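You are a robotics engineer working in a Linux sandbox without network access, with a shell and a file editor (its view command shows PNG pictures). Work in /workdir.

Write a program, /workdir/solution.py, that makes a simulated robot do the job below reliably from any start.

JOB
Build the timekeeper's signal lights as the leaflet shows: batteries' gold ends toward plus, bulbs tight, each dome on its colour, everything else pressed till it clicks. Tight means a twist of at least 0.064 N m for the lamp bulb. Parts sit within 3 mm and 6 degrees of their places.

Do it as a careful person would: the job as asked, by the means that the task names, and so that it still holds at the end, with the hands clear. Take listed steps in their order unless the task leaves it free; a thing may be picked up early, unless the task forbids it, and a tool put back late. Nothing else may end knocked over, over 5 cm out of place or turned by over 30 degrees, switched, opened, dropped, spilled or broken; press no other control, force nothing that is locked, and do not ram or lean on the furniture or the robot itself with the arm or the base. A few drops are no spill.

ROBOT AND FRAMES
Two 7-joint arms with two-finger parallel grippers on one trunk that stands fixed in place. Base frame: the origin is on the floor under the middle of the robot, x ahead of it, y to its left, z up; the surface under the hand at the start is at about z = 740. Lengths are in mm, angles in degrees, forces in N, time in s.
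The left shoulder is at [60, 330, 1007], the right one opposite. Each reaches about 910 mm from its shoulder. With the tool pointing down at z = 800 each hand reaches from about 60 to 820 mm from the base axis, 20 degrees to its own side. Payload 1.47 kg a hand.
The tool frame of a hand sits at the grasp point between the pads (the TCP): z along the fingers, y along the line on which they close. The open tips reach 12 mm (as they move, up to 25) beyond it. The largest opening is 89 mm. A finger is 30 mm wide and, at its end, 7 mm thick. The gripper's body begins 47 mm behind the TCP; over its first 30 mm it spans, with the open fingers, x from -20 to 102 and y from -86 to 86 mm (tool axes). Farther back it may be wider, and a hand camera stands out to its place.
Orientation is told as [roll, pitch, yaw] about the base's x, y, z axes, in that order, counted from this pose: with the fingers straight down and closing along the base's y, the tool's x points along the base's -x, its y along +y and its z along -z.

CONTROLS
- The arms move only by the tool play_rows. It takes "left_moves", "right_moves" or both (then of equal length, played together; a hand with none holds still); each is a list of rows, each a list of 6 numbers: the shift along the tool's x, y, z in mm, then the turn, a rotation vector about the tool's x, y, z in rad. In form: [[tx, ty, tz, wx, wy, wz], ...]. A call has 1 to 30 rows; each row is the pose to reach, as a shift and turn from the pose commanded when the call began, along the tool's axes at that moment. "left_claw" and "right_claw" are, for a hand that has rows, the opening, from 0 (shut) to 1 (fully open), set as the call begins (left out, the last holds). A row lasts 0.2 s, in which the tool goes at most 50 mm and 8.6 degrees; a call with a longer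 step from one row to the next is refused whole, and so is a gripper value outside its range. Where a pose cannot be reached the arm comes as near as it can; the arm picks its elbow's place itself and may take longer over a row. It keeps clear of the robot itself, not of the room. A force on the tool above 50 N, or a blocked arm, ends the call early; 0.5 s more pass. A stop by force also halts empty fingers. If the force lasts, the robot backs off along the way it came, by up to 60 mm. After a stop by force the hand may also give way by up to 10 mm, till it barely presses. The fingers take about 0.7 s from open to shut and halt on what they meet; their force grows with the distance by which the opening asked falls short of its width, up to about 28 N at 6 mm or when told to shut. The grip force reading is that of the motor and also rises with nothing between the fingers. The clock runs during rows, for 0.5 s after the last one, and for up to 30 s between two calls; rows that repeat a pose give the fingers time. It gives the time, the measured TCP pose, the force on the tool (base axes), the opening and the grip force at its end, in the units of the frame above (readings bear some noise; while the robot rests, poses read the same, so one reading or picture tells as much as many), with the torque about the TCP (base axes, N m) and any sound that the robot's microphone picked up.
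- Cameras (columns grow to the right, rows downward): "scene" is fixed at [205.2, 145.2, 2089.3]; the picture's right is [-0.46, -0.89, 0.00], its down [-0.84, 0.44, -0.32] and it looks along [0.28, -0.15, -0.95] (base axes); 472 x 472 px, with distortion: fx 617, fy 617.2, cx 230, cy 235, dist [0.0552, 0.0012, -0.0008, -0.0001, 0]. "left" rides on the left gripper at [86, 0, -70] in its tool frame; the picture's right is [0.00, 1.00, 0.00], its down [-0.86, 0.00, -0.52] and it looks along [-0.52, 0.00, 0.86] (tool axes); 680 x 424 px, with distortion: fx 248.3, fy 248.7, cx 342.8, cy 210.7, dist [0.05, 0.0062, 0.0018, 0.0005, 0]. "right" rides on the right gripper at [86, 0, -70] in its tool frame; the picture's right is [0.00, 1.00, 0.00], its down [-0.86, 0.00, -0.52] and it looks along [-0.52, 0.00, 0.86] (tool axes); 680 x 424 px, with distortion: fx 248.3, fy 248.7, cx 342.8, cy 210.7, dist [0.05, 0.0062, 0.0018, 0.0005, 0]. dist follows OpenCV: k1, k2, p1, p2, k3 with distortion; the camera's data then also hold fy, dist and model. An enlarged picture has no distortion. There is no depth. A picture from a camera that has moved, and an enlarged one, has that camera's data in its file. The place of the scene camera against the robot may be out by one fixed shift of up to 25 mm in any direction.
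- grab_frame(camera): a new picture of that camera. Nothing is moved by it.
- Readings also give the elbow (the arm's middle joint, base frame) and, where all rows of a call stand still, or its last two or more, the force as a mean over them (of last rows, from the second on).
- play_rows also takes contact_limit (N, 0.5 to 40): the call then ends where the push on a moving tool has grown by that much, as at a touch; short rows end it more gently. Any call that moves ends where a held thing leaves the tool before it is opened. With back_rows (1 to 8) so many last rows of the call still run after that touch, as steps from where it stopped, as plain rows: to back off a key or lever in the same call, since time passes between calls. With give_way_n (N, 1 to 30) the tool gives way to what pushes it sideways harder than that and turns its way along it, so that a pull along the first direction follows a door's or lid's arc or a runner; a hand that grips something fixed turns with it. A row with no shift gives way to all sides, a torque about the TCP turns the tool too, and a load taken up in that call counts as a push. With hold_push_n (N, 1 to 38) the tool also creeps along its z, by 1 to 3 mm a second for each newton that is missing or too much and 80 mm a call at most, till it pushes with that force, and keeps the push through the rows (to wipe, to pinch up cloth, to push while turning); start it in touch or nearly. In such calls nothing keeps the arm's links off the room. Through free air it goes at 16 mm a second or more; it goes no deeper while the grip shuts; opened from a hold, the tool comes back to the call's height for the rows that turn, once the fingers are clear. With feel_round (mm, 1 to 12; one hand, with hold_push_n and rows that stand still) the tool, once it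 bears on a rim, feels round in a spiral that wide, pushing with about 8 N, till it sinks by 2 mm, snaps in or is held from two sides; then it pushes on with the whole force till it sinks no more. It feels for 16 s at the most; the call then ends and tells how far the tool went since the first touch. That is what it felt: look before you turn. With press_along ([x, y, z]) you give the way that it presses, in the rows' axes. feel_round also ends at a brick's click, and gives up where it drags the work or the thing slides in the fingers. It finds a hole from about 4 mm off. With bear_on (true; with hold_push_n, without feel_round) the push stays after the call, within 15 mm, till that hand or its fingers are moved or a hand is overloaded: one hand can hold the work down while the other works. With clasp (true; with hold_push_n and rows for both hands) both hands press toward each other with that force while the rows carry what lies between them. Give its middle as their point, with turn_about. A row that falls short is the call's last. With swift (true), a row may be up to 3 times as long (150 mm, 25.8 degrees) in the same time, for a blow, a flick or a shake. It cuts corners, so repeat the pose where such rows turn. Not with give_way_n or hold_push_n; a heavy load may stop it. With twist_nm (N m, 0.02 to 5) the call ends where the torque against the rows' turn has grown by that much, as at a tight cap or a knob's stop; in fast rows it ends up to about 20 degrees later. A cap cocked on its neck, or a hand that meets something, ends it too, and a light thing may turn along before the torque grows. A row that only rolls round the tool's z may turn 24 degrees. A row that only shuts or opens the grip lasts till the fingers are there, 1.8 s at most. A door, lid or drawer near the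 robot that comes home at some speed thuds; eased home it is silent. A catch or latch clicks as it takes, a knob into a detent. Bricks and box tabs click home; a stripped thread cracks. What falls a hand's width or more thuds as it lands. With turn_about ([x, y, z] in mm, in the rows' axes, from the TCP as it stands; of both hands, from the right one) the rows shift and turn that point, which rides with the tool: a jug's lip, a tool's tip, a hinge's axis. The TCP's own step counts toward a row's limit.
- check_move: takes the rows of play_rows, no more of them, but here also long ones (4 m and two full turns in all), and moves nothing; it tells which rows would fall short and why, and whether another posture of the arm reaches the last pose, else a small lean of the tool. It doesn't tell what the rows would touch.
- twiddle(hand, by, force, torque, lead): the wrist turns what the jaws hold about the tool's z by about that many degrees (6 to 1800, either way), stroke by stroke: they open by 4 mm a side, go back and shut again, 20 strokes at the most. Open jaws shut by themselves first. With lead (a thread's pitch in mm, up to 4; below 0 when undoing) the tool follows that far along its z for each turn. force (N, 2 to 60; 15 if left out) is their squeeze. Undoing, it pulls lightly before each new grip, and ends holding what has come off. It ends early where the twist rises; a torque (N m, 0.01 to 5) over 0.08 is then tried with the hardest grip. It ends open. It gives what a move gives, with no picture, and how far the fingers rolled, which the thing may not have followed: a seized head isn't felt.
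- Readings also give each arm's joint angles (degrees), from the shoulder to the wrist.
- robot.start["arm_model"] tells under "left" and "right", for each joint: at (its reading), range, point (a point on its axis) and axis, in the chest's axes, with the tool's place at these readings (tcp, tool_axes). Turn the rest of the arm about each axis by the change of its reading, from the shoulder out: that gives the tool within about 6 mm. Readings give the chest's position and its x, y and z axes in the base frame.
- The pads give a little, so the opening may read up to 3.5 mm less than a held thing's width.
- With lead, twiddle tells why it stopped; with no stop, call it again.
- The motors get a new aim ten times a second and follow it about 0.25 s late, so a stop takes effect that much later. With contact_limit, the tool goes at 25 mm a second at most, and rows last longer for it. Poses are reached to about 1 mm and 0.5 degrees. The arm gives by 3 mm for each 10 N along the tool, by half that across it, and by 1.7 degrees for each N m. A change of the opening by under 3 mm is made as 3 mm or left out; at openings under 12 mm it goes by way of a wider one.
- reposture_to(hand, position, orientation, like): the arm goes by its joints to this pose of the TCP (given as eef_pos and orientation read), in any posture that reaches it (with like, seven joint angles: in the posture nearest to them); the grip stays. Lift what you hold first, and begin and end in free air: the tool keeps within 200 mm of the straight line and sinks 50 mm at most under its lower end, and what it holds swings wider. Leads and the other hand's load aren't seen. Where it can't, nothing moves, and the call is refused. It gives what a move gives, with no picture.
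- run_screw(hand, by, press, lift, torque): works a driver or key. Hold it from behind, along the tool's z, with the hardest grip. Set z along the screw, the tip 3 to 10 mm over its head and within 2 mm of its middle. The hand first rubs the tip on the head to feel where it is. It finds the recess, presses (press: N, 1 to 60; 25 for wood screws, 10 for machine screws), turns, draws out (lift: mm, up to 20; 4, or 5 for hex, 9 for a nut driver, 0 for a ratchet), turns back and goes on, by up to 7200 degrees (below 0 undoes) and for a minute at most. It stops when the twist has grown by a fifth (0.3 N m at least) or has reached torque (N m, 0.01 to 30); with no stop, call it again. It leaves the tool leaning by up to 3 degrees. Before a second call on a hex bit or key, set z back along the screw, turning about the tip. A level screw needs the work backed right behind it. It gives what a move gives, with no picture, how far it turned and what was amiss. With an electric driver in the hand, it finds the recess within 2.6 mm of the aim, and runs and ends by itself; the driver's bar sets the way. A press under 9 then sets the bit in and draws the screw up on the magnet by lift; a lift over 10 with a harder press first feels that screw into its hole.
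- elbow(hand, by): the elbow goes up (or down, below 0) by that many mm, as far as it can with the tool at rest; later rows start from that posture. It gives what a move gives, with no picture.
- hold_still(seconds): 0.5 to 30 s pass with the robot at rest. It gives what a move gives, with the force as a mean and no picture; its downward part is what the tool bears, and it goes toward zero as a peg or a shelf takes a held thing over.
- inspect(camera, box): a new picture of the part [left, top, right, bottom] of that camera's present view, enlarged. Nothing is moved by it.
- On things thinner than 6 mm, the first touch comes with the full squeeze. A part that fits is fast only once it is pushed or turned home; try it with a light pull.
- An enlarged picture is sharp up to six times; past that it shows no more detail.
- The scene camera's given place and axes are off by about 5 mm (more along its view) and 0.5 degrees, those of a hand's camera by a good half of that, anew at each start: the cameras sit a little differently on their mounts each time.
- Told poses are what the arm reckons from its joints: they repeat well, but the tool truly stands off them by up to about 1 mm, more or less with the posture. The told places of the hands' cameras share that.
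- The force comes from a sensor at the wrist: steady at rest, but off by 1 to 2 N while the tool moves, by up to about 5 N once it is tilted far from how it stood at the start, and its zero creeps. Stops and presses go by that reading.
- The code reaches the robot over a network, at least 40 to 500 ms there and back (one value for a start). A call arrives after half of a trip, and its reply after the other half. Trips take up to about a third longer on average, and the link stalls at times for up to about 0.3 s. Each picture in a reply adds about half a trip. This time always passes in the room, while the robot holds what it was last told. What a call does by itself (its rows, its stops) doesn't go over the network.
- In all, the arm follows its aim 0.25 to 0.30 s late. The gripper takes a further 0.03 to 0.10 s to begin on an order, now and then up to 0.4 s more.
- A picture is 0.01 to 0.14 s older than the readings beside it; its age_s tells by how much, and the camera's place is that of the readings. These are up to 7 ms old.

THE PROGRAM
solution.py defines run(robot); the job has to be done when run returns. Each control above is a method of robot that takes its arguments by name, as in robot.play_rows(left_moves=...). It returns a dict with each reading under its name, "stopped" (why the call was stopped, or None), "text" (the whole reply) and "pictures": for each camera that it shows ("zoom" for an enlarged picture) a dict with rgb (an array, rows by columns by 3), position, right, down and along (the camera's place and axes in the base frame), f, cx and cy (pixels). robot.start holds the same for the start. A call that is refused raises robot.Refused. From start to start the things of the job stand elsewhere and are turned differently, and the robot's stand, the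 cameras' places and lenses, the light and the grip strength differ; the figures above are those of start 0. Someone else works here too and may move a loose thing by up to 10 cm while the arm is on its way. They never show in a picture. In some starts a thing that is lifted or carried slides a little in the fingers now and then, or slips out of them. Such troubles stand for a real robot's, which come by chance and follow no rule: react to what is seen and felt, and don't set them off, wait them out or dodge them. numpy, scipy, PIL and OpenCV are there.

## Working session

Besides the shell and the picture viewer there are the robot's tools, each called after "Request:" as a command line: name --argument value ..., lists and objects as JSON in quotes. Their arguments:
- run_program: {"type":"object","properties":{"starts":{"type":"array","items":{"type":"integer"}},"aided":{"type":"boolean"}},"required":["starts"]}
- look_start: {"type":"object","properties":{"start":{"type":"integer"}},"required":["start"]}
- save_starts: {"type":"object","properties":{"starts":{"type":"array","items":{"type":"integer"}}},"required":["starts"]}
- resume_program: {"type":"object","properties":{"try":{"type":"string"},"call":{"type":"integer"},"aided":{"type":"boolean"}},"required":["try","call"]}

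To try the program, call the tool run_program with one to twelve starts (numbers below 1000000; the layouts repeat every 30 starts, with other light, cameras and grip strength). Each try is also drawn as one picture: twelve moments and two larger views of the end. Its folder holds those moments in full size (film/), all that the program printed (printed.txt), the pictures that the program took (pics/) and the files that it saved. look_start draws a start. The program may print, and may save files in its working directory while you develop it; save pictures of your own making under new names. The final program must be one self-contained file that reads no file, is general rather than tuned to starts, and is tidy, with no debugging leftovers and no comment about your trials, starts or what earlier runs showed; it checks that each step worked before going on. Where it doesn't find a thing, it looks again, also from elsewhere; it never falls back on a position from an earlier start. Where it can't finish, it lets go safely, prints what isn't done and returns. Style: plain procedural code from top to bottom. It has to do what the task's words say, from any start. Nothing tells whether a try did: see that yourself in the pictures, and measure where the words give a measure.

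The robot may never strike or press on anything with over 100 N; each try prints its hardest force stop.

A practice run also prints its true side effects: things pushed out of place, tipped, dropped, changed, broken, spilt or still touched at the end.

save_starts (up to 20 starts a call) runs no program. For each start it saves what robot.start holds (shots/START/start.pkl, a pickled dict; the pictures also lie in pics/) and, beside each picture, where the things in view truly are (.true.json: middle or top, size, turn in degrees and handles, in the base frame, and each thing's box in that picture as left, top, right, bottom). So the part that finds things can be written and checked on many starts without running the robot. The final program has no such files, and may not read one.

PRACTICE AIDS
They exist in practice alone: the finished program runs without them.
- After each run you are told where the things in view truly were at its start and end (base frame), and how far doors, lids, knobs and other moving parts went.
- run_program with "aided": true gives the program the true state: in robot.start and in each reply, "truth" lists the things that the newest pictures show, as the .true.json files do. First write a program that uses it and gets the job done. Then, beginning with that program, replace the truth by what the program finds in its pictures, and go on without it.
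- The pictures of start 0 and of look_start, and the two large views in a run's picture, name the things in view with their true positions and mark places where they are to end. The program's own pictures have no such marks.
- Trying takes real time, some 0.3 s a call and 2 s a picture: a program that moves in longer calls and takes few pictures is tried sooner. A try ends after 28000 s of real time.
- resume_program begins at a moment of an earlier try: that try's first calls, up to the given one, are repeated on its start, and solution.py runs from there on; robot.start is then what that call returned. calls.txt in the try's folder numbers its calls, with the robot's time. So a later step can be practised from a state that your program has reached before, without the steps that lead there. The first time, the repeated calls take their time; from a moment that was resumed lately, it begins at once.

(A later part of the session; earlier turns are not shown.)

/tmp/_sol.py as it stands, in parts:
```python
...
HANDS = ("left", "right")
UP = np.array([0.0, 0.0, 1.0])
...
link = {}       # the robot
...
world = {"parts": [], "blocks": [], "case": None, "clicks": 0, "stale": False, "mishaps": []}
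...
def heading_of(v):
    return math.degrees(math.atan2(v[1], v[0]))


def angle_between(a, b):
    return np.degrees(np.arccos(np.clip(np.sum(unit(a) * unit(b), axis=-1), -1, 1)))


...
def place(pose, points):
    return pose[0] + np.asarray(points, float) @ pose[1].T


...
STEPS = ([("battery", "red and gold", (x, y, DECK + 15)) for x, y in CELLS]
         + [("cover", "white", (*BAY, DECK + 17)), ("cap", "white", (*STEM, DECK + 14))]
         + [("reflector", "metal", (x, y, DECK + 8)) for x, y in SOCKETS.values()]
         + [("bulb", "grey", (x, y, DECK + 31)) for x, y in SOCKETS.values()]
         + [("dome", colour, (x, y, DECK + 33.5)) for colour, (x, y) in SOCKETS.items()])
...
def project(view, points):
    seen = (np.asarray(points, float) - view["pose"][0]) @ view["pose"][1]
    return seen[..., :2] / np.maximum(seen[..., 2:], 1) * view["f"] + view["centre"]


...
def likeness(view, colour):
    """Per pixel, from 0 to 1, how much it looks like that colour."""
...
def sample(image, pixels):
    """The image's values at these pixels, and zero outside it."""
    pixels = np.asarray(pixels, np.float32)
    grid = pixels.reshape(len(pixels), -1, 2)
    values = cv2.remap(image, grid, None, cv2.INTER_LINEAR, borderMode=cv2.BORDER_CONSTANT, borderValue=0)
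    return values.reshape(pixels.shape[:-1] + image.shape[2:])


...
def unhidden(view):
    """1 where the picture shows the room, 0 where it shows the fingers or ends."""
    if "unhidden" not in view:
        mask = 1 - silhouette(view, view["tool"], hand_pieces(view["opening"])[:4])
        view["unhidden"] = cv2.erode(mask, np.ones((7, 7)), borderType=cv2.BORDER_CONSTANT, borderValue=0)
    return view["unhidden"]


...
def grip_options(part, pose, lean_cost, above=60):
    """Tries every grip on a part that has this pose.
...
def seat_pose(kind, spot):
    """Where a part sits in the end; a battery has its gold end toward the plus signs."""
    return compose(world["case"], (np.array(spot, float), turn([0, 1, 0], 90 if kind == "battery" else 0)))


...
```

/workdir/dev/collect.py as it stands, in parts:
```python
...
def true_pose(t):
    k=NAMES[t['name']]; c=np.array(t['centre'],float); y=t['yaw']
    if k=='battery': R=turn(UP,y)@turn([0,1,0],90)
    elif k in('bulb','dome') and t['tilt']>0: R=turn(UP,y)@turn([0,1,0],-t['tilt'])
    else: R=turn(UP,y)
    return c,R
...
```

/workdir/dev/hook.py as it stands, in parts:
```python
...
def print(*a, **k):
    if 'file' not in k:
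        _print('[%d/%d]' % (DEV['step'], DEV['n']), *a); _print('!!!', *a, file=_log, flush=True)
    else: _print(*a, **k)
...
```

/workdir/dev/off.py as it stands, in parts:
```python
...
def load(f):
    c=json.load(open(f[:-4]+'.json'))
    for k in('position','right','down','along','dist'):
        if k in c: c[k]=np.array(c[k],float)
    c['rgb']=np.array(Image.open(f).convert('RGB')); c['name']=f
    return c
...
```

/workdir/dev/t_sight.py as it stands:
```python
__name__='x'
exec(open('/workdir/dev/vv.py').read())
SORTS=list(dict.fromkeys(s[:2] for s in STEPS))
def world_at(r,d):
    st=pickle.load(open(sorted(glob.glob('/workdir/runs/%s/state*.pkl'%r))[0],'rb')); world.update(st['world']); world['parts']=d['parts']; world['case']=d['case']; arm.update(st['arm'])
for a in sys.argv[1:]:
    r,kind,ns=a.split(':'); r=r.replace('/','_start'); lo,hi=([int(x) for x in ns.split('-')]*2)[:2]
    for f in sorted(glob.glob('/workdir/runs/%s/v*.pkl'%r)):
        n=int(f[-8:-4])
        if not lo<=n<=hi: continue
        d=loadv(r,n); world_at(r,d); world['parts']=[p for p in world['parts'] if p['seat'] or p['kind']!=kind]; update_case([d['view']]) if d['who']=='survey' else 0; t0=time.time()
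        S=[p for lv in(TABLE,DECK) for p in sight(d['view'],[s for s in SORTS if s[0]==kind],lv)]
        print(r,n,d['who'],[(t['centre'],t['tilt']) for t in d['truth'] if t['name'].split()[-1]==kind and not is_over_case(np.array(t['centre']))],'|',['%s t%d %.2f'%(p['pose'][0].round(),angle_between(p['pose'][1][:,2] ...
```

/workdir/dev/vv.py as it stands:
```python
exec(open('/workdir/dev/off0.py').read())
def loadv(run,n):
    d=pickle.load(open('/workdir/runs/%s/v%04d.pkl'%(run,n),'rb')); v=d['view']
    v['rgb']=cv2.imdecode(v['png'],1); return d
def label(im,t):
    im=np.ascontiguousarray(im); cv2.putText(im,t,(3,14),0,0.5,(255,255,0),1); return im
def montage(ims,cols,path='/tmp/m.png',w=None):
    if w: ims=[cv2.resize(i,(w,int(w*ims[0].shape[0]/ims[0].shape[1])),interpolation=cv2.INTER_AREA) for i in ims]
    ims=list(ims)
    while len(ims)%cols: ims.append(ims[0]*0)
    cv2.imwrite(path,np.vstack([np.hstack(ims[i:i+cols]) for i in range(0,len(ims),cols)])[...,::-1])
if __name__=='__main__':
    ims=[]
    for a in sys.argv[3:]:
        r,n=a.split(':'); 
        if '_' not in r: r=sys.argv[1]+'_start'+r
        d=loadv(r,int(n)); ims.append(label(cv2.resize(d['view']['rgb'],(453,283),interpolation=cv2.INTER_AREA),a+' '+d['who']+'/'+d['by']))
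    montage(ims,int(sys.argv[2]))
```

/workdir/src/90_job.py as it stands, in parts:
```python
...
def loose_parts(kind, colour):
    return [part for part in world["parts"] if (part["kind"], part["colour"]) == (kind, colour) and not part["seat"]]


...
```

```bash
cd /workdir; python3 - <<'EOF'
import json,glob
for s in (1,2,8,17,22):
    f=sorted(glob.glob('/workdir/shots/%d/pics/*scene*.true.json'%s))[0]
    T=json.load(open(f)); T=T if isinstance(T,list) else T.get('things',T)
    print(s,[(t['name'][-7:],[round(x) for x in t['centre']],round(t['yaw'])) for t in T if t['name'] in('signal case','thick battery','battery rest')])
EOF
grep -n -A32 'STEP 1 ' runs/026_start32/log.txt | cut -c1-210
```

```text
1 [('al case', [593, -37, 769], 176), ('battery', [657, 126, 755], -72), ('battery', [393, -2, 753], -27), ('ry rest', [609, 186, 745], -101)]
2 [('al case', [573, 133, 769], -90), ('battery', [430, 161, 753], 88), ('battery', [630, 319, 756], -179), ('ry rest', [556, 346, 745], -93)]
8 [('al case', [562, 177, 769], -178), ('battery', [568, 62, 753], 170), ('battery', [696, 492, 753], -7), ('ry rest', [598, 328, 745], -90)]
17 [('al case', [574, -67, 769], -89), ('battery', [720, 138, 753], 118), ('battery', [424, 132, 753], -88), ('ry rest', [548, 128, 745], -90)]
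22 [('al case', [573, -67, 769], -90), ('battery', [530, 143, 758], -83), ('battery', [689, -32, 753], -105), ('ry rest', [498, 166, 745], -88)]
123:STEP 1 battery red and gold call 103 real 308
124-  #104 238s go_to_view/travel repo l [601.4 270.4 858.1] F[ 0.3 -0.3  0. ] op 0.0   J16,18,-5,114,-23,43,88
125-    fit fit_loose battery d[ 0.  -1.8  0. ] rot 2.0 edge 0.97 seen 1.00 est-true [ 0.3  1.2 -3.2] tilt 7
126-    fit fit_loose battery d[-0.3 -1.8  0.9] rot 3.7 edge 1.00 seen 1.00 est-true [ 0.   1.2 -2.3] tilt 7
127-    fit fit_loose battery d[-0. -0.  0.] rot 0.0 edge 0.97 seen 1.00 est-true [ 0.3  1.2 -3.1] tilt 7
128-    fit fit_loose battery d[-0.4 -0.   0.9] rot 3.5 edge 1.00 seen 1.00 est-true [-0.   1.2 -2.3] tilt 7
129-  PLAN battery [630.3 319.2 752.9] cost 116 left to_seat False lean 30/30 [ 420.  -160.   752.8]
130-  #106 243s take/set_opening play l [601.3 270.3 858.1] F[ 0.3 -0.1 -0.2] op 46.0   J16,18,-5,115,-24,43,88
131-  #107 246s take/travel repo l [635.5 319.4 860.6] F[ 0.1 -0.1  1.5] op 46.0   J0,61,1,39,0,109,2
132-  #108 247s take/travel repo l [635.1 319.8 825.5] F[ 1.1  0.  -0.6] op 46.0   J0,61,1,44,0,103,2
133-    fit fit_loose battery d[-0.2 -0.1  0.5] rot 0.4 edge 0.66 seen 1.00 est-true [ 0.1  1.1 -2.6] tilt 7
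134-    fit fit_loose battery d[-0.8 -0.3  3. ] rot 8.3 edge 0.91 seen 1.00 est-true [-0.5  0.9 -0.1] tilt 7
135-    fit take battery d[ 0.1 -0.2  0.1] rot 0.1 edge 0.98 seen 1.00 est-true [-0.4  0.7  0. ] tilt 7
136-  #110 249s bring/take play l [633.9 319.3 821.1] F[ 0.5  0.1 -0.3] op 40.1  ['left hand out of reach, approached as far as the arm can: row 2 (row 2: the arm is stretched; short by 6.0 mm '] J0,75,1,20,0,1
137-  #111 250s bring/take play l [631.4 318.9 817.3] F[ 0.5 -0.4 -0.1] op 40.1 {'contact_limit': 6} ['left hand out of reach, approached as far as the arm can: row 2 (row 2: the arm is stretched; short by 4.0 
138-  #112 252s bring/take play l [631.5 319.  817.4] F[ 0.6 -0.1  0. ] op 0.0   J0,78,1,16,0,119,2
139-!!! Setback: the fingers did not close on the battery
140-  #113 254s <module>/recover play l [629.9 319.2 841. ] F[ 0.3  0.  -0.4] op 0.0  ['left hand out of reach, approached as far as the arm can: row 3 (row 3: the arm is stretched; short by 12.0 mm'] J0,72,1,2
141-  #114 257s go_to_view/travel repo l [571.  318.8 861.8] F[-0.2 -0.2  0.2] op 0.0   J0,6,0,135,-1,18,2
142-    fit fit_loose battery d[-0.5  0.  -0.1] rot 0.3 edge 0.92 seen 1.00 est-true [-0.8  0.7 -0.1] tilt 7
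143-    fit fit_loose battery d[-0.1  0.1 -2.5] rot 1.2 edge 1.00 seen 1.00 est-true [-0.5  0.8 -2.5] tilt 7
144-    fit fit_loose battery d[-0. -0.  0.] rot 0.0 edge 0.96 seen 1.00 est-true [ 0.3  0.8 -3.2] tilt 7
145-    fit fit_loose battery d[-0.6 -0.   0.5] rot 5.1 edge 1.00 seen 1.00 est-true [-0.3  0.8 -2.7] tilt 7
146-  PLAN battery [630.3 318.8 752.8] cost 126 left to_seat False lean 30/30 [ 420.  -160.   752.8]
147-  #116 263s take/set_opening play l [571.1 318.7 861.8] F[ 0.2 -0.1  0. ] op 46.0   J0,6,0,135,-1,19,2
148-  #117 266s take/travel repo l [634.9 318.5 859.9] F[ 0.4  0.1 -0.3] op 46.0   J0,60,0,41,0,107,2
149-  #118 267s take/travel repo l [634.9 318.4 825.9] F[0.5 0.  0.8] op 46.0   J0,60,0,46,0,102,2
150-  #119 268s take/travel play l [634.7 318.4 825.1] F[ 0.6 -0.2  0.2] op 46.0   J0,60,0,46,0,102,2
151-    fit fit_loose battery d[-0.4 -0.   0.7] rot 0.1 edge 0.75 seen 1.00 est-true [-0.2  0.8 -2.5] tilt 7
152-    fit fit_loose battery d[-0.9 -0.   2.6] rot 7.7 edge 0.96 seen 1.00 est-true [-0.6  0.8 -0.6] tilt 7
153-    fit take battery d[0.1 0.  0.1] rot 0.1 edge 0.96 seen 1.00 est-true [-0.5  0.8 -0.4] tilt 7
154-  #121 269s bring/take play l [633.7 317.1 821.6] F[0.2 0.1 0. ] op 40.1  ['left hand out of reach, approached as far as the arm can: row 2 (row 2: the arm is stretched; short by 6.0 mm '] J1,73,0,24,0,115,
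155-  #122 271s bring/take play l [633.5 317.1 816.5] F[ 0.3 -0.1 -0.1] op 40.1 {'contact_limit': 6} ['left hand out of reach, approached as far as the arm can: row 2 (row 2: the arm is stretched; short by 3.0 
```

```bash
cd /workdir; grep -E 'PLAN|!!!' runs/026_start38/log.txt | cut -c1-170 | head -24; ls runs/026_start32/v01*.pkl | sed 's/.*\/v0//; s/.pkl//' | tr '\n' ' '
```

```text
!!! layout 20 /workdir/runs/026_start38
  PLAN battery [568.3  61.3 753. ] cost 550 right to_seat False lean 0/0 [340.  -50.  752.8]
!!! INJECTED drop of battery from 65 at [568.3  62.2 753.3]
!!! Setback: the battery has slipped out
  PLAN battery [559.5  79.8 752.8] cost inf left to_seat True lean 105/105 [638.6 223.8 793. ]
  PLAN battery [550.7  48.7 752.9] cost 547 left to_seat False lean 0/0 [450.  410.  752.8]
  PLAN battery [445.  410.3 752.8] cost 544 left to_seat False lean 0/0 [450.  410.  752.8]
  PLAN battery [449.8 415.  752.7] cost 544 left to_seat False lean 0/0 [450.  420.  752.8]
!!! Setback: no grip takes the battery to its seat
  PLAN battery [450.4 421.  752.8] cost 554 left to_seat False lean 0/0 [450.  420.  752.8]
  PLAN battery [454.3 416.3 752.6] cost 544 left to_seat False lean 0/0 [450.  420.  752.8]
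  PLAN battery [449.7 420.6 752.6] cost 544 left to_seat False lean 0/0 [450.  420.  752.8]
  PLAN battery [449.6 420.5 752.6] cost 544 left to_seat False lean 0/0 [450.  420.  752.8]
!!! Setback: no grip takes the battery to its seat
  PLAN battery [449.1 420.8 752.6] cost 551 left to_seat False lean 0/0 [450.  420.  752.8]
  PLAN battery [447.4 420.  752.8] cost 544 left to_seat False lean 0/0 [450.  420.  752.8]
  PLAN battery [453.7 420.3 752.8] cost 544 left to_seat False lean 0/0 [450.  420.  752.8]
  PLAN battery [449.1 419.7 752.8] cost 544 left to_seat False lean 0/0 [450.  420.  752.8]
!!! Setback: no grip takes the battery to its seat
  PLAN battery [456.4 420.3 752.8] cost 544 left to_seat False lean 0/0 [450.  420.  752.8]
  PLAN battery [450.2 420.5 752.8] cost 544 left to_seat False lean 0/0 [450.  420.  752.8]
  PLAN battery [450.3 420.  752.8] cost 544 left to_seat False lean 0/0 [450.  420.  752.8]
  PLAN battery [450.5 419.5 752.8] cost 544 left to_seat False lean 0/0 [450.  420.  752.8]
!!! Setback: no grip takes the battery to its seat
105 109 115 120 134 139 153 157 163 167 173 177 183 187 193 197 
```

```bash
cd /workdir; grep -E 'PLAN' runs/026_start32/log.txt | cut -c1-170; grep -E 'PLAN' runs/018_start8/log.txt runs/018_start2/log.txt | cut -c1-170 | grep battery; cat > /tmp/t4.py <<'EOF'
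__name__='x'
exec(open('/workdir/dev/vv.py').read())
def state(r,k):
    st=pickle.load(open('/workdir/runs/%s/state%d.pkl'%(r,k),'rb'))
    for key in ('world','held','aim','arm','mount','reading'): globals()[key].update(st[key])
    link.update(working=st['working'],goal=None)
state('026_start38',0)
for p in world['parts']: print(p['kind'],p['pose'][0],round(p['score'],2),'tilt %d'%angle_between(p['pose'][1][:,2],UP))
for b in world['blocks']: print(b[0],b[2],heading_of(b[1][:,1]))
part=loose_parts('battery','red and gold')[0]
for k in (0,1):
    g=grip_options(part,seat_pose('battery',STEPS[k][2]),0.5,62)
    print(k,{h:(np.isfinite(g[h][0]).sum(),g[h][0].min()) for h in HANDS})
EOF
python3 /tmp/t4.py; python3 dev/vv.py 026 3 38:5 38:7 38:9 38:12 38:14 38:16 2>&1 | tail -1; ls runs/026_start38/v00[0-3]*.pkl | sed 's/.*\/v0//; s/.pkl//' | tr '\n' ' '
```

```text
  PLAN battery [431.  158.4 752.7] cost 17 left to_seat True lean 0/0 [528.7 210.4 793. ]
  PLAN battery [426.9 159.5 765. ] cost 51 right to_seat True lean 60/30 [528.2 211.4 793. ]
  PLAN battery [630.3 319.2 752.9] cost 116 left to_seat False lean 30/30 [ 420.  -160.   752.8]
  PLAN battery [630.3 318.8 752.8] cost 126 left to_seat False lean 30/30 [ 420.  -160.   752.8]
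  PLAN battery [630.3 318.8 752.9] cost 136 left to_seat False lean 30/30 [ 420.  -160.   752.8]
  PLAN battery [630.5 318.9 752.8] cost 146 left to_seat False lean 30/30 [ 420.  -160.   752.8]
  PLAN battery [630.3 319.  752.9] cost 156 left to_seat False lean 30/30 [ 420.  -160.   752.8]
  PLAN battery [630.1 319.  752.9] cost 166 left to_seat False lean 30/30 [ 420.  -160.   752.8]
  PLAN battery [630.4 319.1 752.8] cost 176 left to_seat False lean 30/30 [ 420.  -160.   752.8]
  PLAN battery [630.3 319.  752.8] cost 186 left to_seat False lean 30/30 [ 420.  -160.   752.8]
  PLAN battery [630.5 319.  752.9] cost 196 left to_seat False lean 30/30 [ 420.  -160.   752.8]
  PLAN battery [630.1 319.  752.8] cost 206 left to_seat False lean 30/30 [ 420.  -160.   752.8]
runs/018_start8/log.txt:  PLAN battery [570.4  61.4 752.9] cost 23 left to_seat True lean 0/0 [637.4 222.1 793. ]
runs/018_start8/log.txt:  PLAN battery [695.3 490.6 752.8] cost 28 left to_seat True lean 0/0 [582.2 220.  793. ]
runs/018_start2/log.txt:  PLAN battery [430.  159.5 752.8] cost 16 left to_seat True lean 0/0 [528.3 210.1 793. ]
runs/018_start2/log.txt:  PLAN battery [629.8 319.2 754. ] cost 43 left to_seat True lean 19/15 [528.4 156.6 793. ]
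battery [570.65  62.77 752.8 ] 0.9 tilt 90
dome [436.22  22.42 766.8 ] 0.93 tilt 90
reflector [ 546.74 -156.12  747.98] 1.0 tilt 0
reflector [ 668.11 -214.7   748.01] 0.99 tilt 0
reflector [ 619.49 -143.86  747.98] 0.99 tilt 0
cap [659.28 418.16 749.67] 0.89 tilt 0
dome [655.03  34.23 766.8 ] 0.76 tilt 90
battery [696.18 493.67 752.77] 0.75 tilt 89
dome [795.66 369.41 766.79] 0.87 tilt 90
bulb [765.81 -53.75 751.62] 0.8 tilt 75
cover [584.44 526.4  756.39] 0.69 tilt 0
bulb [644.35 224.27 789.61] 0.56 tilt 76
bulb [491.01 216.64 803.8 ] 0.34 tilt 169
[906.  11. 745.] [29. 24.  5.] 180.0
[892. -88. 745.] [28. 50.  5.] 180.0
[633. -56. 750.] [32. 89. 10.] 180.0
[597. 326. 745.] [61. 30.  5.] 90.0
[228. 309. 750.] [91. 26. 10.] 180.0
[227. 520. 750.] [84. 27. 10.] 180.0
[999.43 137.37 821.08] [ 94.   191.23 166.  ] 92.87836949973405
0 {'left': (np.int64(0), np.float64(inf)), 'right': (np.int64(0), np.float64(inf))}
1 {'left': (np.int64(29), np.float64(10.000431957816387)), 'right': (np.int64(16), np.float64(24.353856742968034))}
FileNotFoundError: [Errno 2] No such file or directory: '/workdir/runs/026_start38/v0005.pkl'
004 006 008 012 014 016 018 020 022 027 029 031 033 037 
```

```bash
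cd /workdir; python3 dev/vv.py 026 3 38:4 38:6 38:8 38:12 38:14 38:16; python3 dev/t_sight.py 026/38:bulb:4-16
```

```text
Traceback (most recent call last):
  File "/workdir/dev/t_sight.py", line 11, in <module>
    d=loadv(r,n); world_at(r,d); world['parts']=[p for p in world['parts'] if p['seat'] or p['kind']!=kind]; update_case([d['view']]) if d['who']=='survey' else 0; t0=time.time()
                                                                                                             ~~~~~~~~~~~^^^^^^^^^^^^^
  File "/tmp/_sol.py", line 1310, in update_case
    pose, on_edge, seen = fit_outline(views, world["case"], RINGS, "ring", freedom, (5, 3, 2, 1.2))
                          ~~~~~~~~~~~^^^^^^^^^^^^^^^^^^^^^^^^^^^^^^^^^^^^^^^^^^^^^^^^^^^^^^^^^^^^^^
  File "/tmp/_sol.py", line 661, in fit_outline
    now = nudged(pose, change, axes)
  File "/tmp/_sol.py", line 651, in nudged
    return pose[0] + axes @ change[:3], Rotation.from_rotvec(axes @ np.radians(change[3:])).as_matrix() @ pose[1]
           ~~~~^^^
TypeError: 'NoneType' object is not subscriptable
```

View /tmp/m.png

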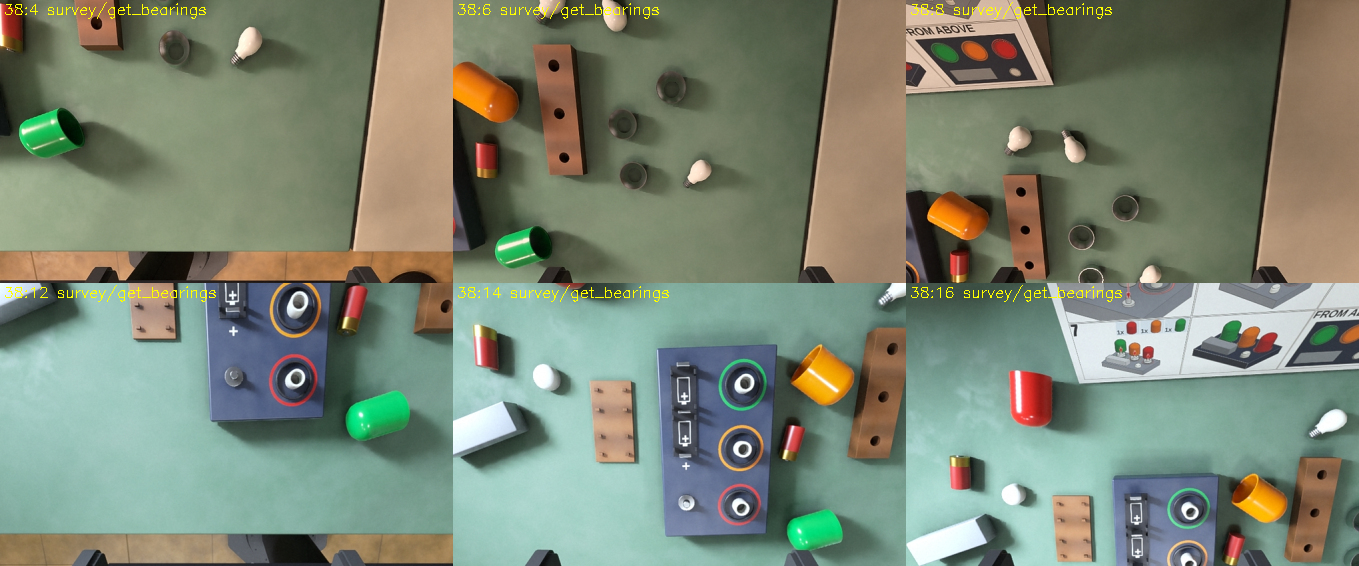

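```bash
cd /workdir; cat > /tmp/t5.py <<'EOF'
__name__='x'
exec(open('/workdir/dev/vv.py').read())
seen=set(); R=[]
for r in sorted(glob.glob('/workdir/runs/0[12][0-9]_*')):
    r=r.split('/')[-1]; s=int(r.split('start')[1])
    if r<'015' or s in seen: continue
    fs=[f for f in sorted(glob.glob('/workdir/runs/%s/v*.pkl'%r))[:6]]
    D=[loadv(r,int(f[-8:-4])) for f in fs]
    if len(D)<6 or any(d['who']!='survey' for d in D): continue
    seen.add(s)
    for hand in HANDS:
        T=[];W=[];L=[]
        for d in D:
            v=d['view']
            if v['hand']!=hand: continue
            likeness(v,'grey'); t=v['tones']; img=np.dstack([t['redness'],t['blueness'],t['light']])
            T.append(img[::4,::4].reshape(-1,3))
            for x in d['truth']:
                if x['name'] in('button cap','lamp bulb','battery cover'):
                    c=np.array(x['centre'],float)
                    if 'bulb' in x['name']: c=place(true_pose(x),[0,0,11])
                    px=project(v,c+[0,0,10 if 'cover' not in x['name'] else 16])
                    if sample(unhidden(v),px[None])[0]>.99: W.append(sample(img,px[None])[0])
        T=np.vstack(T); g=T[(T[:,0]+T[:,1]<-.12)]
        R.append(np.r_[s,hand=='left',np.median(g,0),np.median(T,0)[:2],len(g)/len(T),np.median(W,0) if W else [np.nan]*3])
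R=np.array(R); np.set_printoptions(precision=2)
print('start left | table red blue light | all red blue | share | white red blue light')
print(R[np.argsort(R[:,2]-R[:,3])][[*range(8),*range(30,34),*range(-8,0)]])
print('n',len(R),'mean',np.nanmean(R,0),'\nsd',np.nanstd(R,0))
d=R[:,8:10]-R[:,2:4]; print('white-table mean',np.nanmean(d,0),'sd',np.nanstd(d,0))
EOF
python3 /tmp/t5.py
```

```text
start left | table red blue light | all red blue | share | white red blue light
[[29.    1.   -0.24 -0.06  5.16 -0.22 -0.05  0.73 -0.07  0.05  5.5 ]
 [10.    0.   -0.28 -0.1   4.84 -0.27 -0.1   0.76 -0.03 -0.    5.58]
 [ 5.    1.   -0.25 -0.08  5.06 -0.23 -0.07  0.74 -0.06  0.02  5.47]
 [11.    1.   -0.24 -0.07  5.13 -0.23 -0.07  0.75 -0.05  0.01  5.56]
 [38.    1.   -0.24 -0.07  5.09 -0.22 -0.06  0.71 -0.02 -0.    5.58]
 [47.    1.   -0.24 -0.07  5.01 -0.23 -0.07  0.79 -0.05  0.05  5.45]
 [ 9.    0.   -0.26 -0.1   4.83 -0.25 -0.09  0.74 -0.04 -0.01  5.39]
 [20.    1.   -0.22 -0.07  5.11 -0.2  -0.06  0.7  -0.03  0.02  5.56]
 [25.    0.   -0.23 -0.13  4.74 -0.22 -0.12  0.74 -0.01 -0.02  5.47]
 [ 4.    0.   -0.22 -0.12  4.71 -0.21 -0.12  0.73 -0.02 -0.01  5.56]
 [24.    1.   -0.2  -0.11  4.96 -0.2  -0.1   0.79 -0.01 -0.01  5.41]
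 [24.    0.   -0.23 -0.13  4.71 -0.21 -0.12  0.73 -0.02 -0.01  5.5 ]
 [ 2.    0.   -0.18 -0.15  4.73 -0.17 -0.14  0.64  0.02 -0.04  5.48]
 [16.    1.   -0.17 -0.13  5.06 -0.15 -0.12  0.77  0.01 -0.04  5.45]
 [13.    0.   -0.17 -0.14  4.73 -0.17 -0.13  0.75  0.03 -0.03  5.41]
 [28.    0.   -0.18 -0.14  4.64 -0.17 -0.14  0.76  0.04 -0.05  5.32]
 [ 0.    1.   -0.16 -0.14  5.07 -0.15 -0.13  0.79  0.02 -0.02  5.49]
 [22.    0.   -0.18 -0.16  4.78 -0.17 -0.15  0.75  0.02 -0.05  5.46]
 [ 7.    1.   -0.16 -0.13  5.06 -0.14 -0.13  0.79  0.04 -0.01  5.51]
 [38.    0.   -0.08 -0.21  4.75 -0.07 -0.2   0.69  0.1  -0.09  5.49]]
n 70 mean [18.14  0.5  -0.21 -0.12  4.92 -0.2  -0.11  0.74 -0.01 -0.01  5.48] 
sd [12.39  0.5   0.03  0.03  0.17  0.03  0.03  0.04  0.03  0.02  0.08]
white-table mean [0.2 0.1] sd [0.01 0.01]
```

Request:
save_starts --starts '[1000,1001,1002,1003,1004,1005,1006,1007,1008,1009,1010,1011,1012,1013,1014,1015,1016,1017,1018,1019]'

```text
shots/1000: start.pkl, pics/000_scene.true.json, pics/000_right.true.json, pics/000_left.true.json
shots/1001: start.pkl, pics/000_scene.true.json, pics/000_right.true.json, pics/000_left.true.json
shots/1002: start.pkl, pics/000_scene.true.json, pics/000_right.true.json, pics/000_left.true.json
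shots/1003: start.pkl, pics/000_scene.true.json, pics/000_right.true.json, pics/000_left.true.json
shots/1004: start.pkl, pics/000_scene.true.json, pics/000_right.true.json, pics/000_left.true.json
shots/1005: start.pkl, pics/000_scene.true.json, pics/000_right.true.json, pics/000_left.true.json
shots/1006: start.pkl, pics/000_scene.true.json, pics/000_right.true.json, pics/000_left.true.json
shots/1007: start.pkl, pics/000_scene.true.json, pics/000_right.true.json, pics/000_left.true.json
shots/1008: start.pkl, pics/000_scene.true.json, pics/000_right.true.json, pics/000_left.true.json
shots/1009: start.pkl, pics/000_scene.true.json, pics/000_right.true.json, pics/000_left.true.json
shots/1010: start.pkl, pics/000_scene.true.json, pics/000_right.true.json, pics/000_left.true.json
shots/1011: start.pkl, pics/000_scene.true.json, pics/000_right.true.json, pics/000_left.true.json
shots/1012: start.pkl, pics/000_scene.true.json, pics/000_right.true.json, pics/000_left.true.json
shots/1013: start.pkl, pics/000_scene.true.json, pics/000_right.true.json, pics/000_left.true.json
shots/1014: start.pkl, pics/000_scene.true.json, pics/000_right.true.json, pics/000_left.true.json
shots/1015: start.pkl, pics/000_scene.true.json, pics/000_right.true.json, pics/000_left.true.json
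shots/1016: start.pkl, pics/000_scene.true.json, pics/000_right.true.json, pics/000_left.true.json
shots/1017: start.pkl, pics/000_scene.true.json, pics/000_right.true.json, pics/000_left.true.json
shots/1018: start.pkl, pics/000_scene.true.json, pics/000_right.true.json, pics/000_left.true.json
shots/1019: start.pkl, pics/000_scene.true.json, pics/000_right.true.json, pics/000_left.true.json
```

Request:
save_starts --starts '[1020,1021,1022,1023,1024,1025,1026,1027,1028,1029,1030,1031,1032,1033,1034,1035,1036,1037,1038,1039]'

```text
shots/1020: start.pkl, pics/000_scene.true.json, pics/000_right.true.json, pics/000_left.true.json
shots/1021: start.pkl, pics/000_scene.true.json, pics/000_right.true.json, pics/000_left.true.json
shots/1022: start.pkl, pics/000_scene.true.json, pics/000_right.true.json, pics/000_left.true.json
shots/1023: start.pkl, pics/000_scene.true.json, pics/000_right.true.json, pics/000_left.true.json
shots/1024: start.pkl, pics/000_scene.true.json, pics/000_right.true.json, pics/000_left.true.json
shots/1025: start.pkl, pics/000_scene.true.json, pics/000_right.true.json, pics/000_left.true.json
shots/1026: start.pkl, pics/000_scene.true.json, pics/000_right.true.json, pics/000_left.true.json
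shots/1027: start.pkl, pics/000_scene.true.json, pics/000_right.true.json, pics/000_left.true.json
shots/1028: start.pkl, pics/000_scene.true.json, pics/000_right.true.json, pics/000_left.true.json
shots/1029: start.pkl, pics/000_scene.true.json, pics/000_right.true.json, pics/000_left.true.json
shots/1030: start.pkl, pics/000_scene.true.json, pics/000_right.true.json, pics/000_left.true.json
shots/1031: start.pkl, pics/000_scene.true.json, pics/000_right.true.json, pics/000_left.true.json
shots/1032: start.pkl, pics/000_scene.true.json, pics/000_right.true.json, pics/000_left.true.json
shots/1033: start.pkl, pics/000_scene.true.json, pics/000_right.true.json, pics/000_left.true.json
shots/1034: start.pkl, pics/000_scene.true.json, pics/000_right.true.json, pics/000_left.true.json
shots/1035: start.pkl, pics/000_scene.true.json, pics/000_right.true.json, pics/000_left.true.json
shots/1036: start.pkl, pics/000_scene.true.json, pics/000_right.true.json, pics/000_left.true.json
shots/1037: start.pkl, pics/000_scene.true.json, pics/000_right.true.json, pics/000_left.true.json
shots/1038: start.pkl, pics/000_scene.true.json, pics/000_right.true.json, pics/000_left.true.json
shots/1039: start.pkl, pics/000_scene.true.json, pics/000_right.true.json, pics/000_left.true.json
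```

Request:
save_starts --starts '[1040,1041,1042,1043,1044,1045,1046,1047,1048,1049,1050,1051,1052,1053,1054,1055,1056,1057,1058,1059]'

```text
shots/1040: start.pkl, pics/000_scene.true.json, pics/000_right.true.json, pics/000_left.true.json
shots/1041: start.pkl, pics/000_scene.true.json, pics/000_right.true.json, pics/000_left.true.json
shots/1042: start.pkl, pics/000_scene.true.json, pics/000_right.true.json, pics/000_left.true.json
shots/1043: start.pkl, pics/000_scene.true.json, pics/000_right.true.json, pics/000_left.true.json
shots/1044: start.pkl, pics/000_scene.true.json, pics/000_right.true.json, pics/000_left.true.json
shots/1045: start.pkl, pics/000_scene.true.json, pics/000_right.true.json, pics/000_left.true.json
shots/1046: start.pkl, pics/000_scene.true.json, pics/000_right.true.json, pics/000_left.true.json
shots/1047: start.pkl, pics/000_scene.true.json, pics/000_right.true.json, pics/000_left.true.json
shots/1048: start.pkl, pics/000_scene.true.json, pics/000_right.true.json, pics/000_left.true.json
shots/1049: start.pkl, pics/000_scene.true.json, pics/000_right.true.json, pics/000_left.true.json
shots/1050: start.pkl, pics/000_scene.true.json, pics/000_right.true.json, pics/000_left.true.json
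shots/1051: start.pkl, pics/000_scene.true.json, pics/000_right.true.json, pics/000_left.true.json
shots/1052: start.pkl, pics/000_scene.true.json, pics/000_right.true.json, pics/000_left.true.json
shots/1053: start.pkl, pics/000_scene.true.json, pics/000_right.true.json, pics/000_left.true.json
shots/1054: start.pkl, pics/000_scene.true.json, pics/000_right.true.json, pics/000_left.true.json
shots/1055: start.pkl, pics/000_scene.true.json, pics/000_right.true.json, pics/000_left.true.json
shots/1056: start.pkl, pics/000_scene.true.json, pics/000_right.true.json, pics/000_left.true.json
shots/1057: start.pkl, pics/000_scene.true.json, pics/000_right.true.json, pics/000_left.true.json
shots/1058: start.pkl, pics/000_scene.true.json, pics/000_right.true.json, pics/000_left.true.json
shots/1059: start.pkl, pics/000_scene.true.json, pics/000_right.true.json, pics/000_left.true.json
```

Request:
save_starts --starts '[1060,1061,1062,1063,1064,1065,1066,1067,1068,1069,1070,1071,1072,1073,1074,1075,1076,1077,1078,1079]'

```text
shots/1060: start.pkl, pics/000_scene.true.json, pics/000_right.true.json, pics/000_left.true.json
shots/1061: start.pkl, pics/000_scene.true.json, pics/000_right.true.json, pics/000_left.true.json
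shots/1062: start.pkl, pics/000_scene.true.json, pics/000_right.true.json, pics/000_left.true.json
shots/1063: start.pkl, pics/000_scene.true.json, pics/000_right.true.json, pics/000_left.true.json
shots/1064: start.pkl, pics/000_scene.true.json, pics/000_right.true.json, pics/000_left.true.json
shots/1065: start.pkl, pics/000_scene.true.json, pics/000_right.true.json, pics/000_left.true.json
shots/1066: start.pkl, pics/000_scene.true.json, pics/000_right.true.json, pics/000_left.true.json
shots/1067: start.pkl, pics/000_scene.true.json, pics/000_right.true.json, pics/000_left.true.json
shots/1068: start.pkl, pics/000_scene.true.json, pics/000_right.true.json, pics/000_left.true.json
shots/1069: start.pkl, pics/000_scene.true.json, pics/000_right.true.json, pics/000_left.true.json
shots/1070: start.pkl, pics/000_scene.true.json, pics/000_right.true.json, pics/000_left.true.json
shots/1071: start.pkl, pics/000_scene.true.json, pics/000_right.true.json, pics/000_left.true.json
shots/1072: start.pkl, pics/000_scene.true.json, pics/000_right.true.json, pics/000_left.true.json
shots/1073: start.pkl, pics/000_scene.true.json, pics/000_right.true.json, pics/000_left.true.json
shots/1074: start.pkl, pics/000_scene.true.json, pics/000_right.true.json, pics/000_left.true.json
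shots/1075: start.pkl, pics/000_scene.true.json, pics/000_right.true.json, pics/000_left.true.json
shots/1076: start.pkl, pics/000_scene.true.json, pics/000_right.true.json, pics/000_left.true.json
shots/1077: start.pkl, pics/000_scene.true.json, pics/000_right.true.json, pics/000_left.true.json
shots/1078: start.pkl, pics/000_scene.true.json, pics/000_right.true.json, pics/000_left.true.json
shots/1079: start.pkl, pics/000_scene.true.json, pics/000_right.true.json, pics/000_left.true.json
```

Request:
save_starts --starts '[1080,1081,1082,1083,1084,1085,1086,1087,1088,1089,1090,1091,1092,1093,1094,1095,1096,1097,1098,1099]'

```text
shots/1080: start.pkl, pics/000_scene.true.json, pics/000_right.true.json, pics/000_left.true.json
shots/1081: start.pkl, pics/000_scene.true.json, pics/000_right.true.json, pics/000_left.true.json
shots/1082: start.pkl, pics/000_scene.true.json, pics/000_right.true.json, pics/000_left.true.json
shots/1083: start.pkl, pics/000_scene.true.json, pics/000_right.true.json, pics/000_left.true.json
shots/1084: start.pkl, pics/000_scene.true.json, pics/000_right.true.json, pics/000_left.true.json
shots/1085: start.pkl, pics/000_scene.true.json, pics/000_right.true.json, pics/000_left.true.json
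shots/1086: start.pkl, pics/000_scene.true.json, pics/000_right.true.json, pics/000_left.true.json
shots/1087: start.pkl, pics/000_scene.true.json, pics/000_right.true.json, pics/000_left.true.json
shots/1088: start.pkl, pics/000_scene.true.json, pics/000_right.true.json, pics/000_left.true.json
shots/1089: start.pkl, pics/000_scene.true.json, pics/000_right.true.json, pics/000_left.true.json
shots/1090: start.pkl, pics/000_scene.true.json, pics/000_right.true.json, pics/000_left.true.json
shots/1091: start.pkl, pics/000_scene.true.json, pics/000_right.true.json, pics/000_left.true.json
shots/1092: start.pkl, pics/000_scene.true.json, pics/000_right.true.json, pics/000_left.true.json
shots/1093: start.pkl, pics/000_scene.true.json, pics/000_right.true.json, pics/000_left.true.json
shots/1094: start.pkl, pics/000_scene.true.json, pics/000_right.true.json, pics/000_left.true.json
shots/1095: start.pkl, pics/000_scene.true.json, pics/000_right.true.json, pics/000_left.true.json
shots/1096: start.pkl, pics/000_scene.true.json, pics/000_right.true.json, pics/000_left.true.json
shots/1097: start.pkl, pics/000_scene.true.json, pics/000_right.true.json, pics/000_left.true.json
shots/1098: start.pkl, pics/000_scene.true.json, pics/000_right.true.json, pics/000_left.true.json
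shots/1099: start.pkl, pics/000_scene.true.json, pics/000_right.true.json, pics/000_left.true.json
```

```bash
cd /workdir; cat > dev/t_cams.py <<'EOF'
import glob,pickle,numpy as np,cv2
np.set_printoptions(precision=2,suppress=True,linewidth=170)
R=[]
for f in glob.glob('/workdir/shots/*/start.pkl'):
    s=int(f.split('/')[-2]); d=pickle.load(open(f,'rb'))
    for h in('left','right'):
        im=np.asarray(d['pictures'][h]['rgb'],np.float32)[:272,124:560]
        r,g,b=np.log(cv2.GaussianBlur(im,(0,0),.8)+12).transpose(2,0,1)
        m=(r+b-2*g<-.18)&(r-g>-.45)&(r-g<.02)
        hp=im[...,1]-cv2.GaussianBlur(im[...,1],(0,0),1.5)
        gr=np.hypot(*np.gradient(im[...,1])); gs=np.hypot(*np.gradient(cv2.GaussianBlur(im[...,1],(0,0),2)))
        R.append([s,h=='left',np.median((r-g)[m]),np.median((b-g)[m]),np.median(((r+g+b)/3)[m]),m.mean(),1.48*np.median(np.abs(hp[m])),np.percentile(gr,99.5)/np.percentile(gs,99.5)])
R=np.array(R); names='start left red blue light share noise sharp'.split()
for name,sel in(('<30',R[:,0]<30),('>=1000',R[:,0]>=1000)):
    print(name,sel.sum())
    for k in range(2,8): print('  ',names[k],np.percentile(R[sel,k],[0,2,10,50,90,98,100]))
for k in (2,3,4,6,7):
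    o=np.argsort(R[:,k]); print(names[k],'low',[(int(R[i,0]),int(R[i,1])) for i in o[:4]],'high',[(int(R[i,0]),int(R[i,1])) for i in o[-4:]])
ims=[]
for k,e in((2,0),(2,-1),(3,0),(3,-1),(4,0),(4,-1),(6,-1),(7,0),(5,0)):
    i=np.argsort(R[:,k])[e]; d=pickle.load(open('/workdir/shots/%d/start.pkl'%R[i,0],'rb'))
    im=np.ascontiguousarray(np.asarray(d['pictures'][('right','left')[int(R[i,1])]]['rgb'],np.uint8)[:272,124:560]); cv2.putText(im,'%d %s %s'%(R[i,0],names[k],'high' if e else 'low'),(3,14),0,.5,(255,255,0)); ims.append(im)
cv2.imwrite('/tmp/m.png',np.vstack([np.hstack(ims[i:i+3]) for i in(0,3,6)])[...,::-1])
EOF
python3 dev/t_cams.py
```

```text
<30 60
   red [-0.28 -0.26 -0.23 -0.2  -0.17 -0.16 -0.15]
   blue [-0.16 -0.15 -0.14 -0.11 -0.08 -0.06 -0.04]
   light [4.75 4.79 4.85 5.07 5.24 5.29 5.3 ]
   share [0.17 0.72 0.75 0.8  0.84 0.86 0.87]
   noise [0.77 0.78 0.86 1.37 1.97 2.32 2.35]
   sharp [1.77 1.88 1.98 2.46 3.09 3.33 3.47]
>=1000 200
   red [-0.28 -0.27 -0.24 -0.21 -0.18 -0.16 -0.03]
   blue [-0.19 -0.16 -0.14 -0.11 -0.08 -0.07 -0.04]
   light [4.69 4.72 4.86 5.07 5.22 5.28 5.4 ]
   share [0.17 0.67 0.74 0.81 0.85 0.87 0.9 ]
   noise [0.69 0.75 0.83 1.22 2.05 2.33 2.43]
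   sharp [1.76 1.82 2.04 2.47 2.99 3.24 3.36]
red low [(1087, 1), (1011, 0), (1031, 0), (10, 0)] high [(1098, 1), (1049, 0), (1079, 0), (1056, 1)]
blue low [(1056, 1), (1097, 0), (1079, 0), (6, 0)] high [(1087, 1), (1035, 1), (1079, 1), (29, 1)]
light low [(1065, 0), (1094, 0), (1017, 0), (1085, 0)] high [(6, 1), (1050, 1), (1093, 1), (1030, 1)]
noise low [(1023, 1), (1004, 0), (1009, 0), (1029, 0)] high [(21, 0), (1009, 1), (1086, 1), (1054, 0)]
sharp low [(1091, 1), (1081, 1), (29, 1), (1001, 1)] high [(15, 0), (17, 0), (1074, 0), (6, 1)]
```

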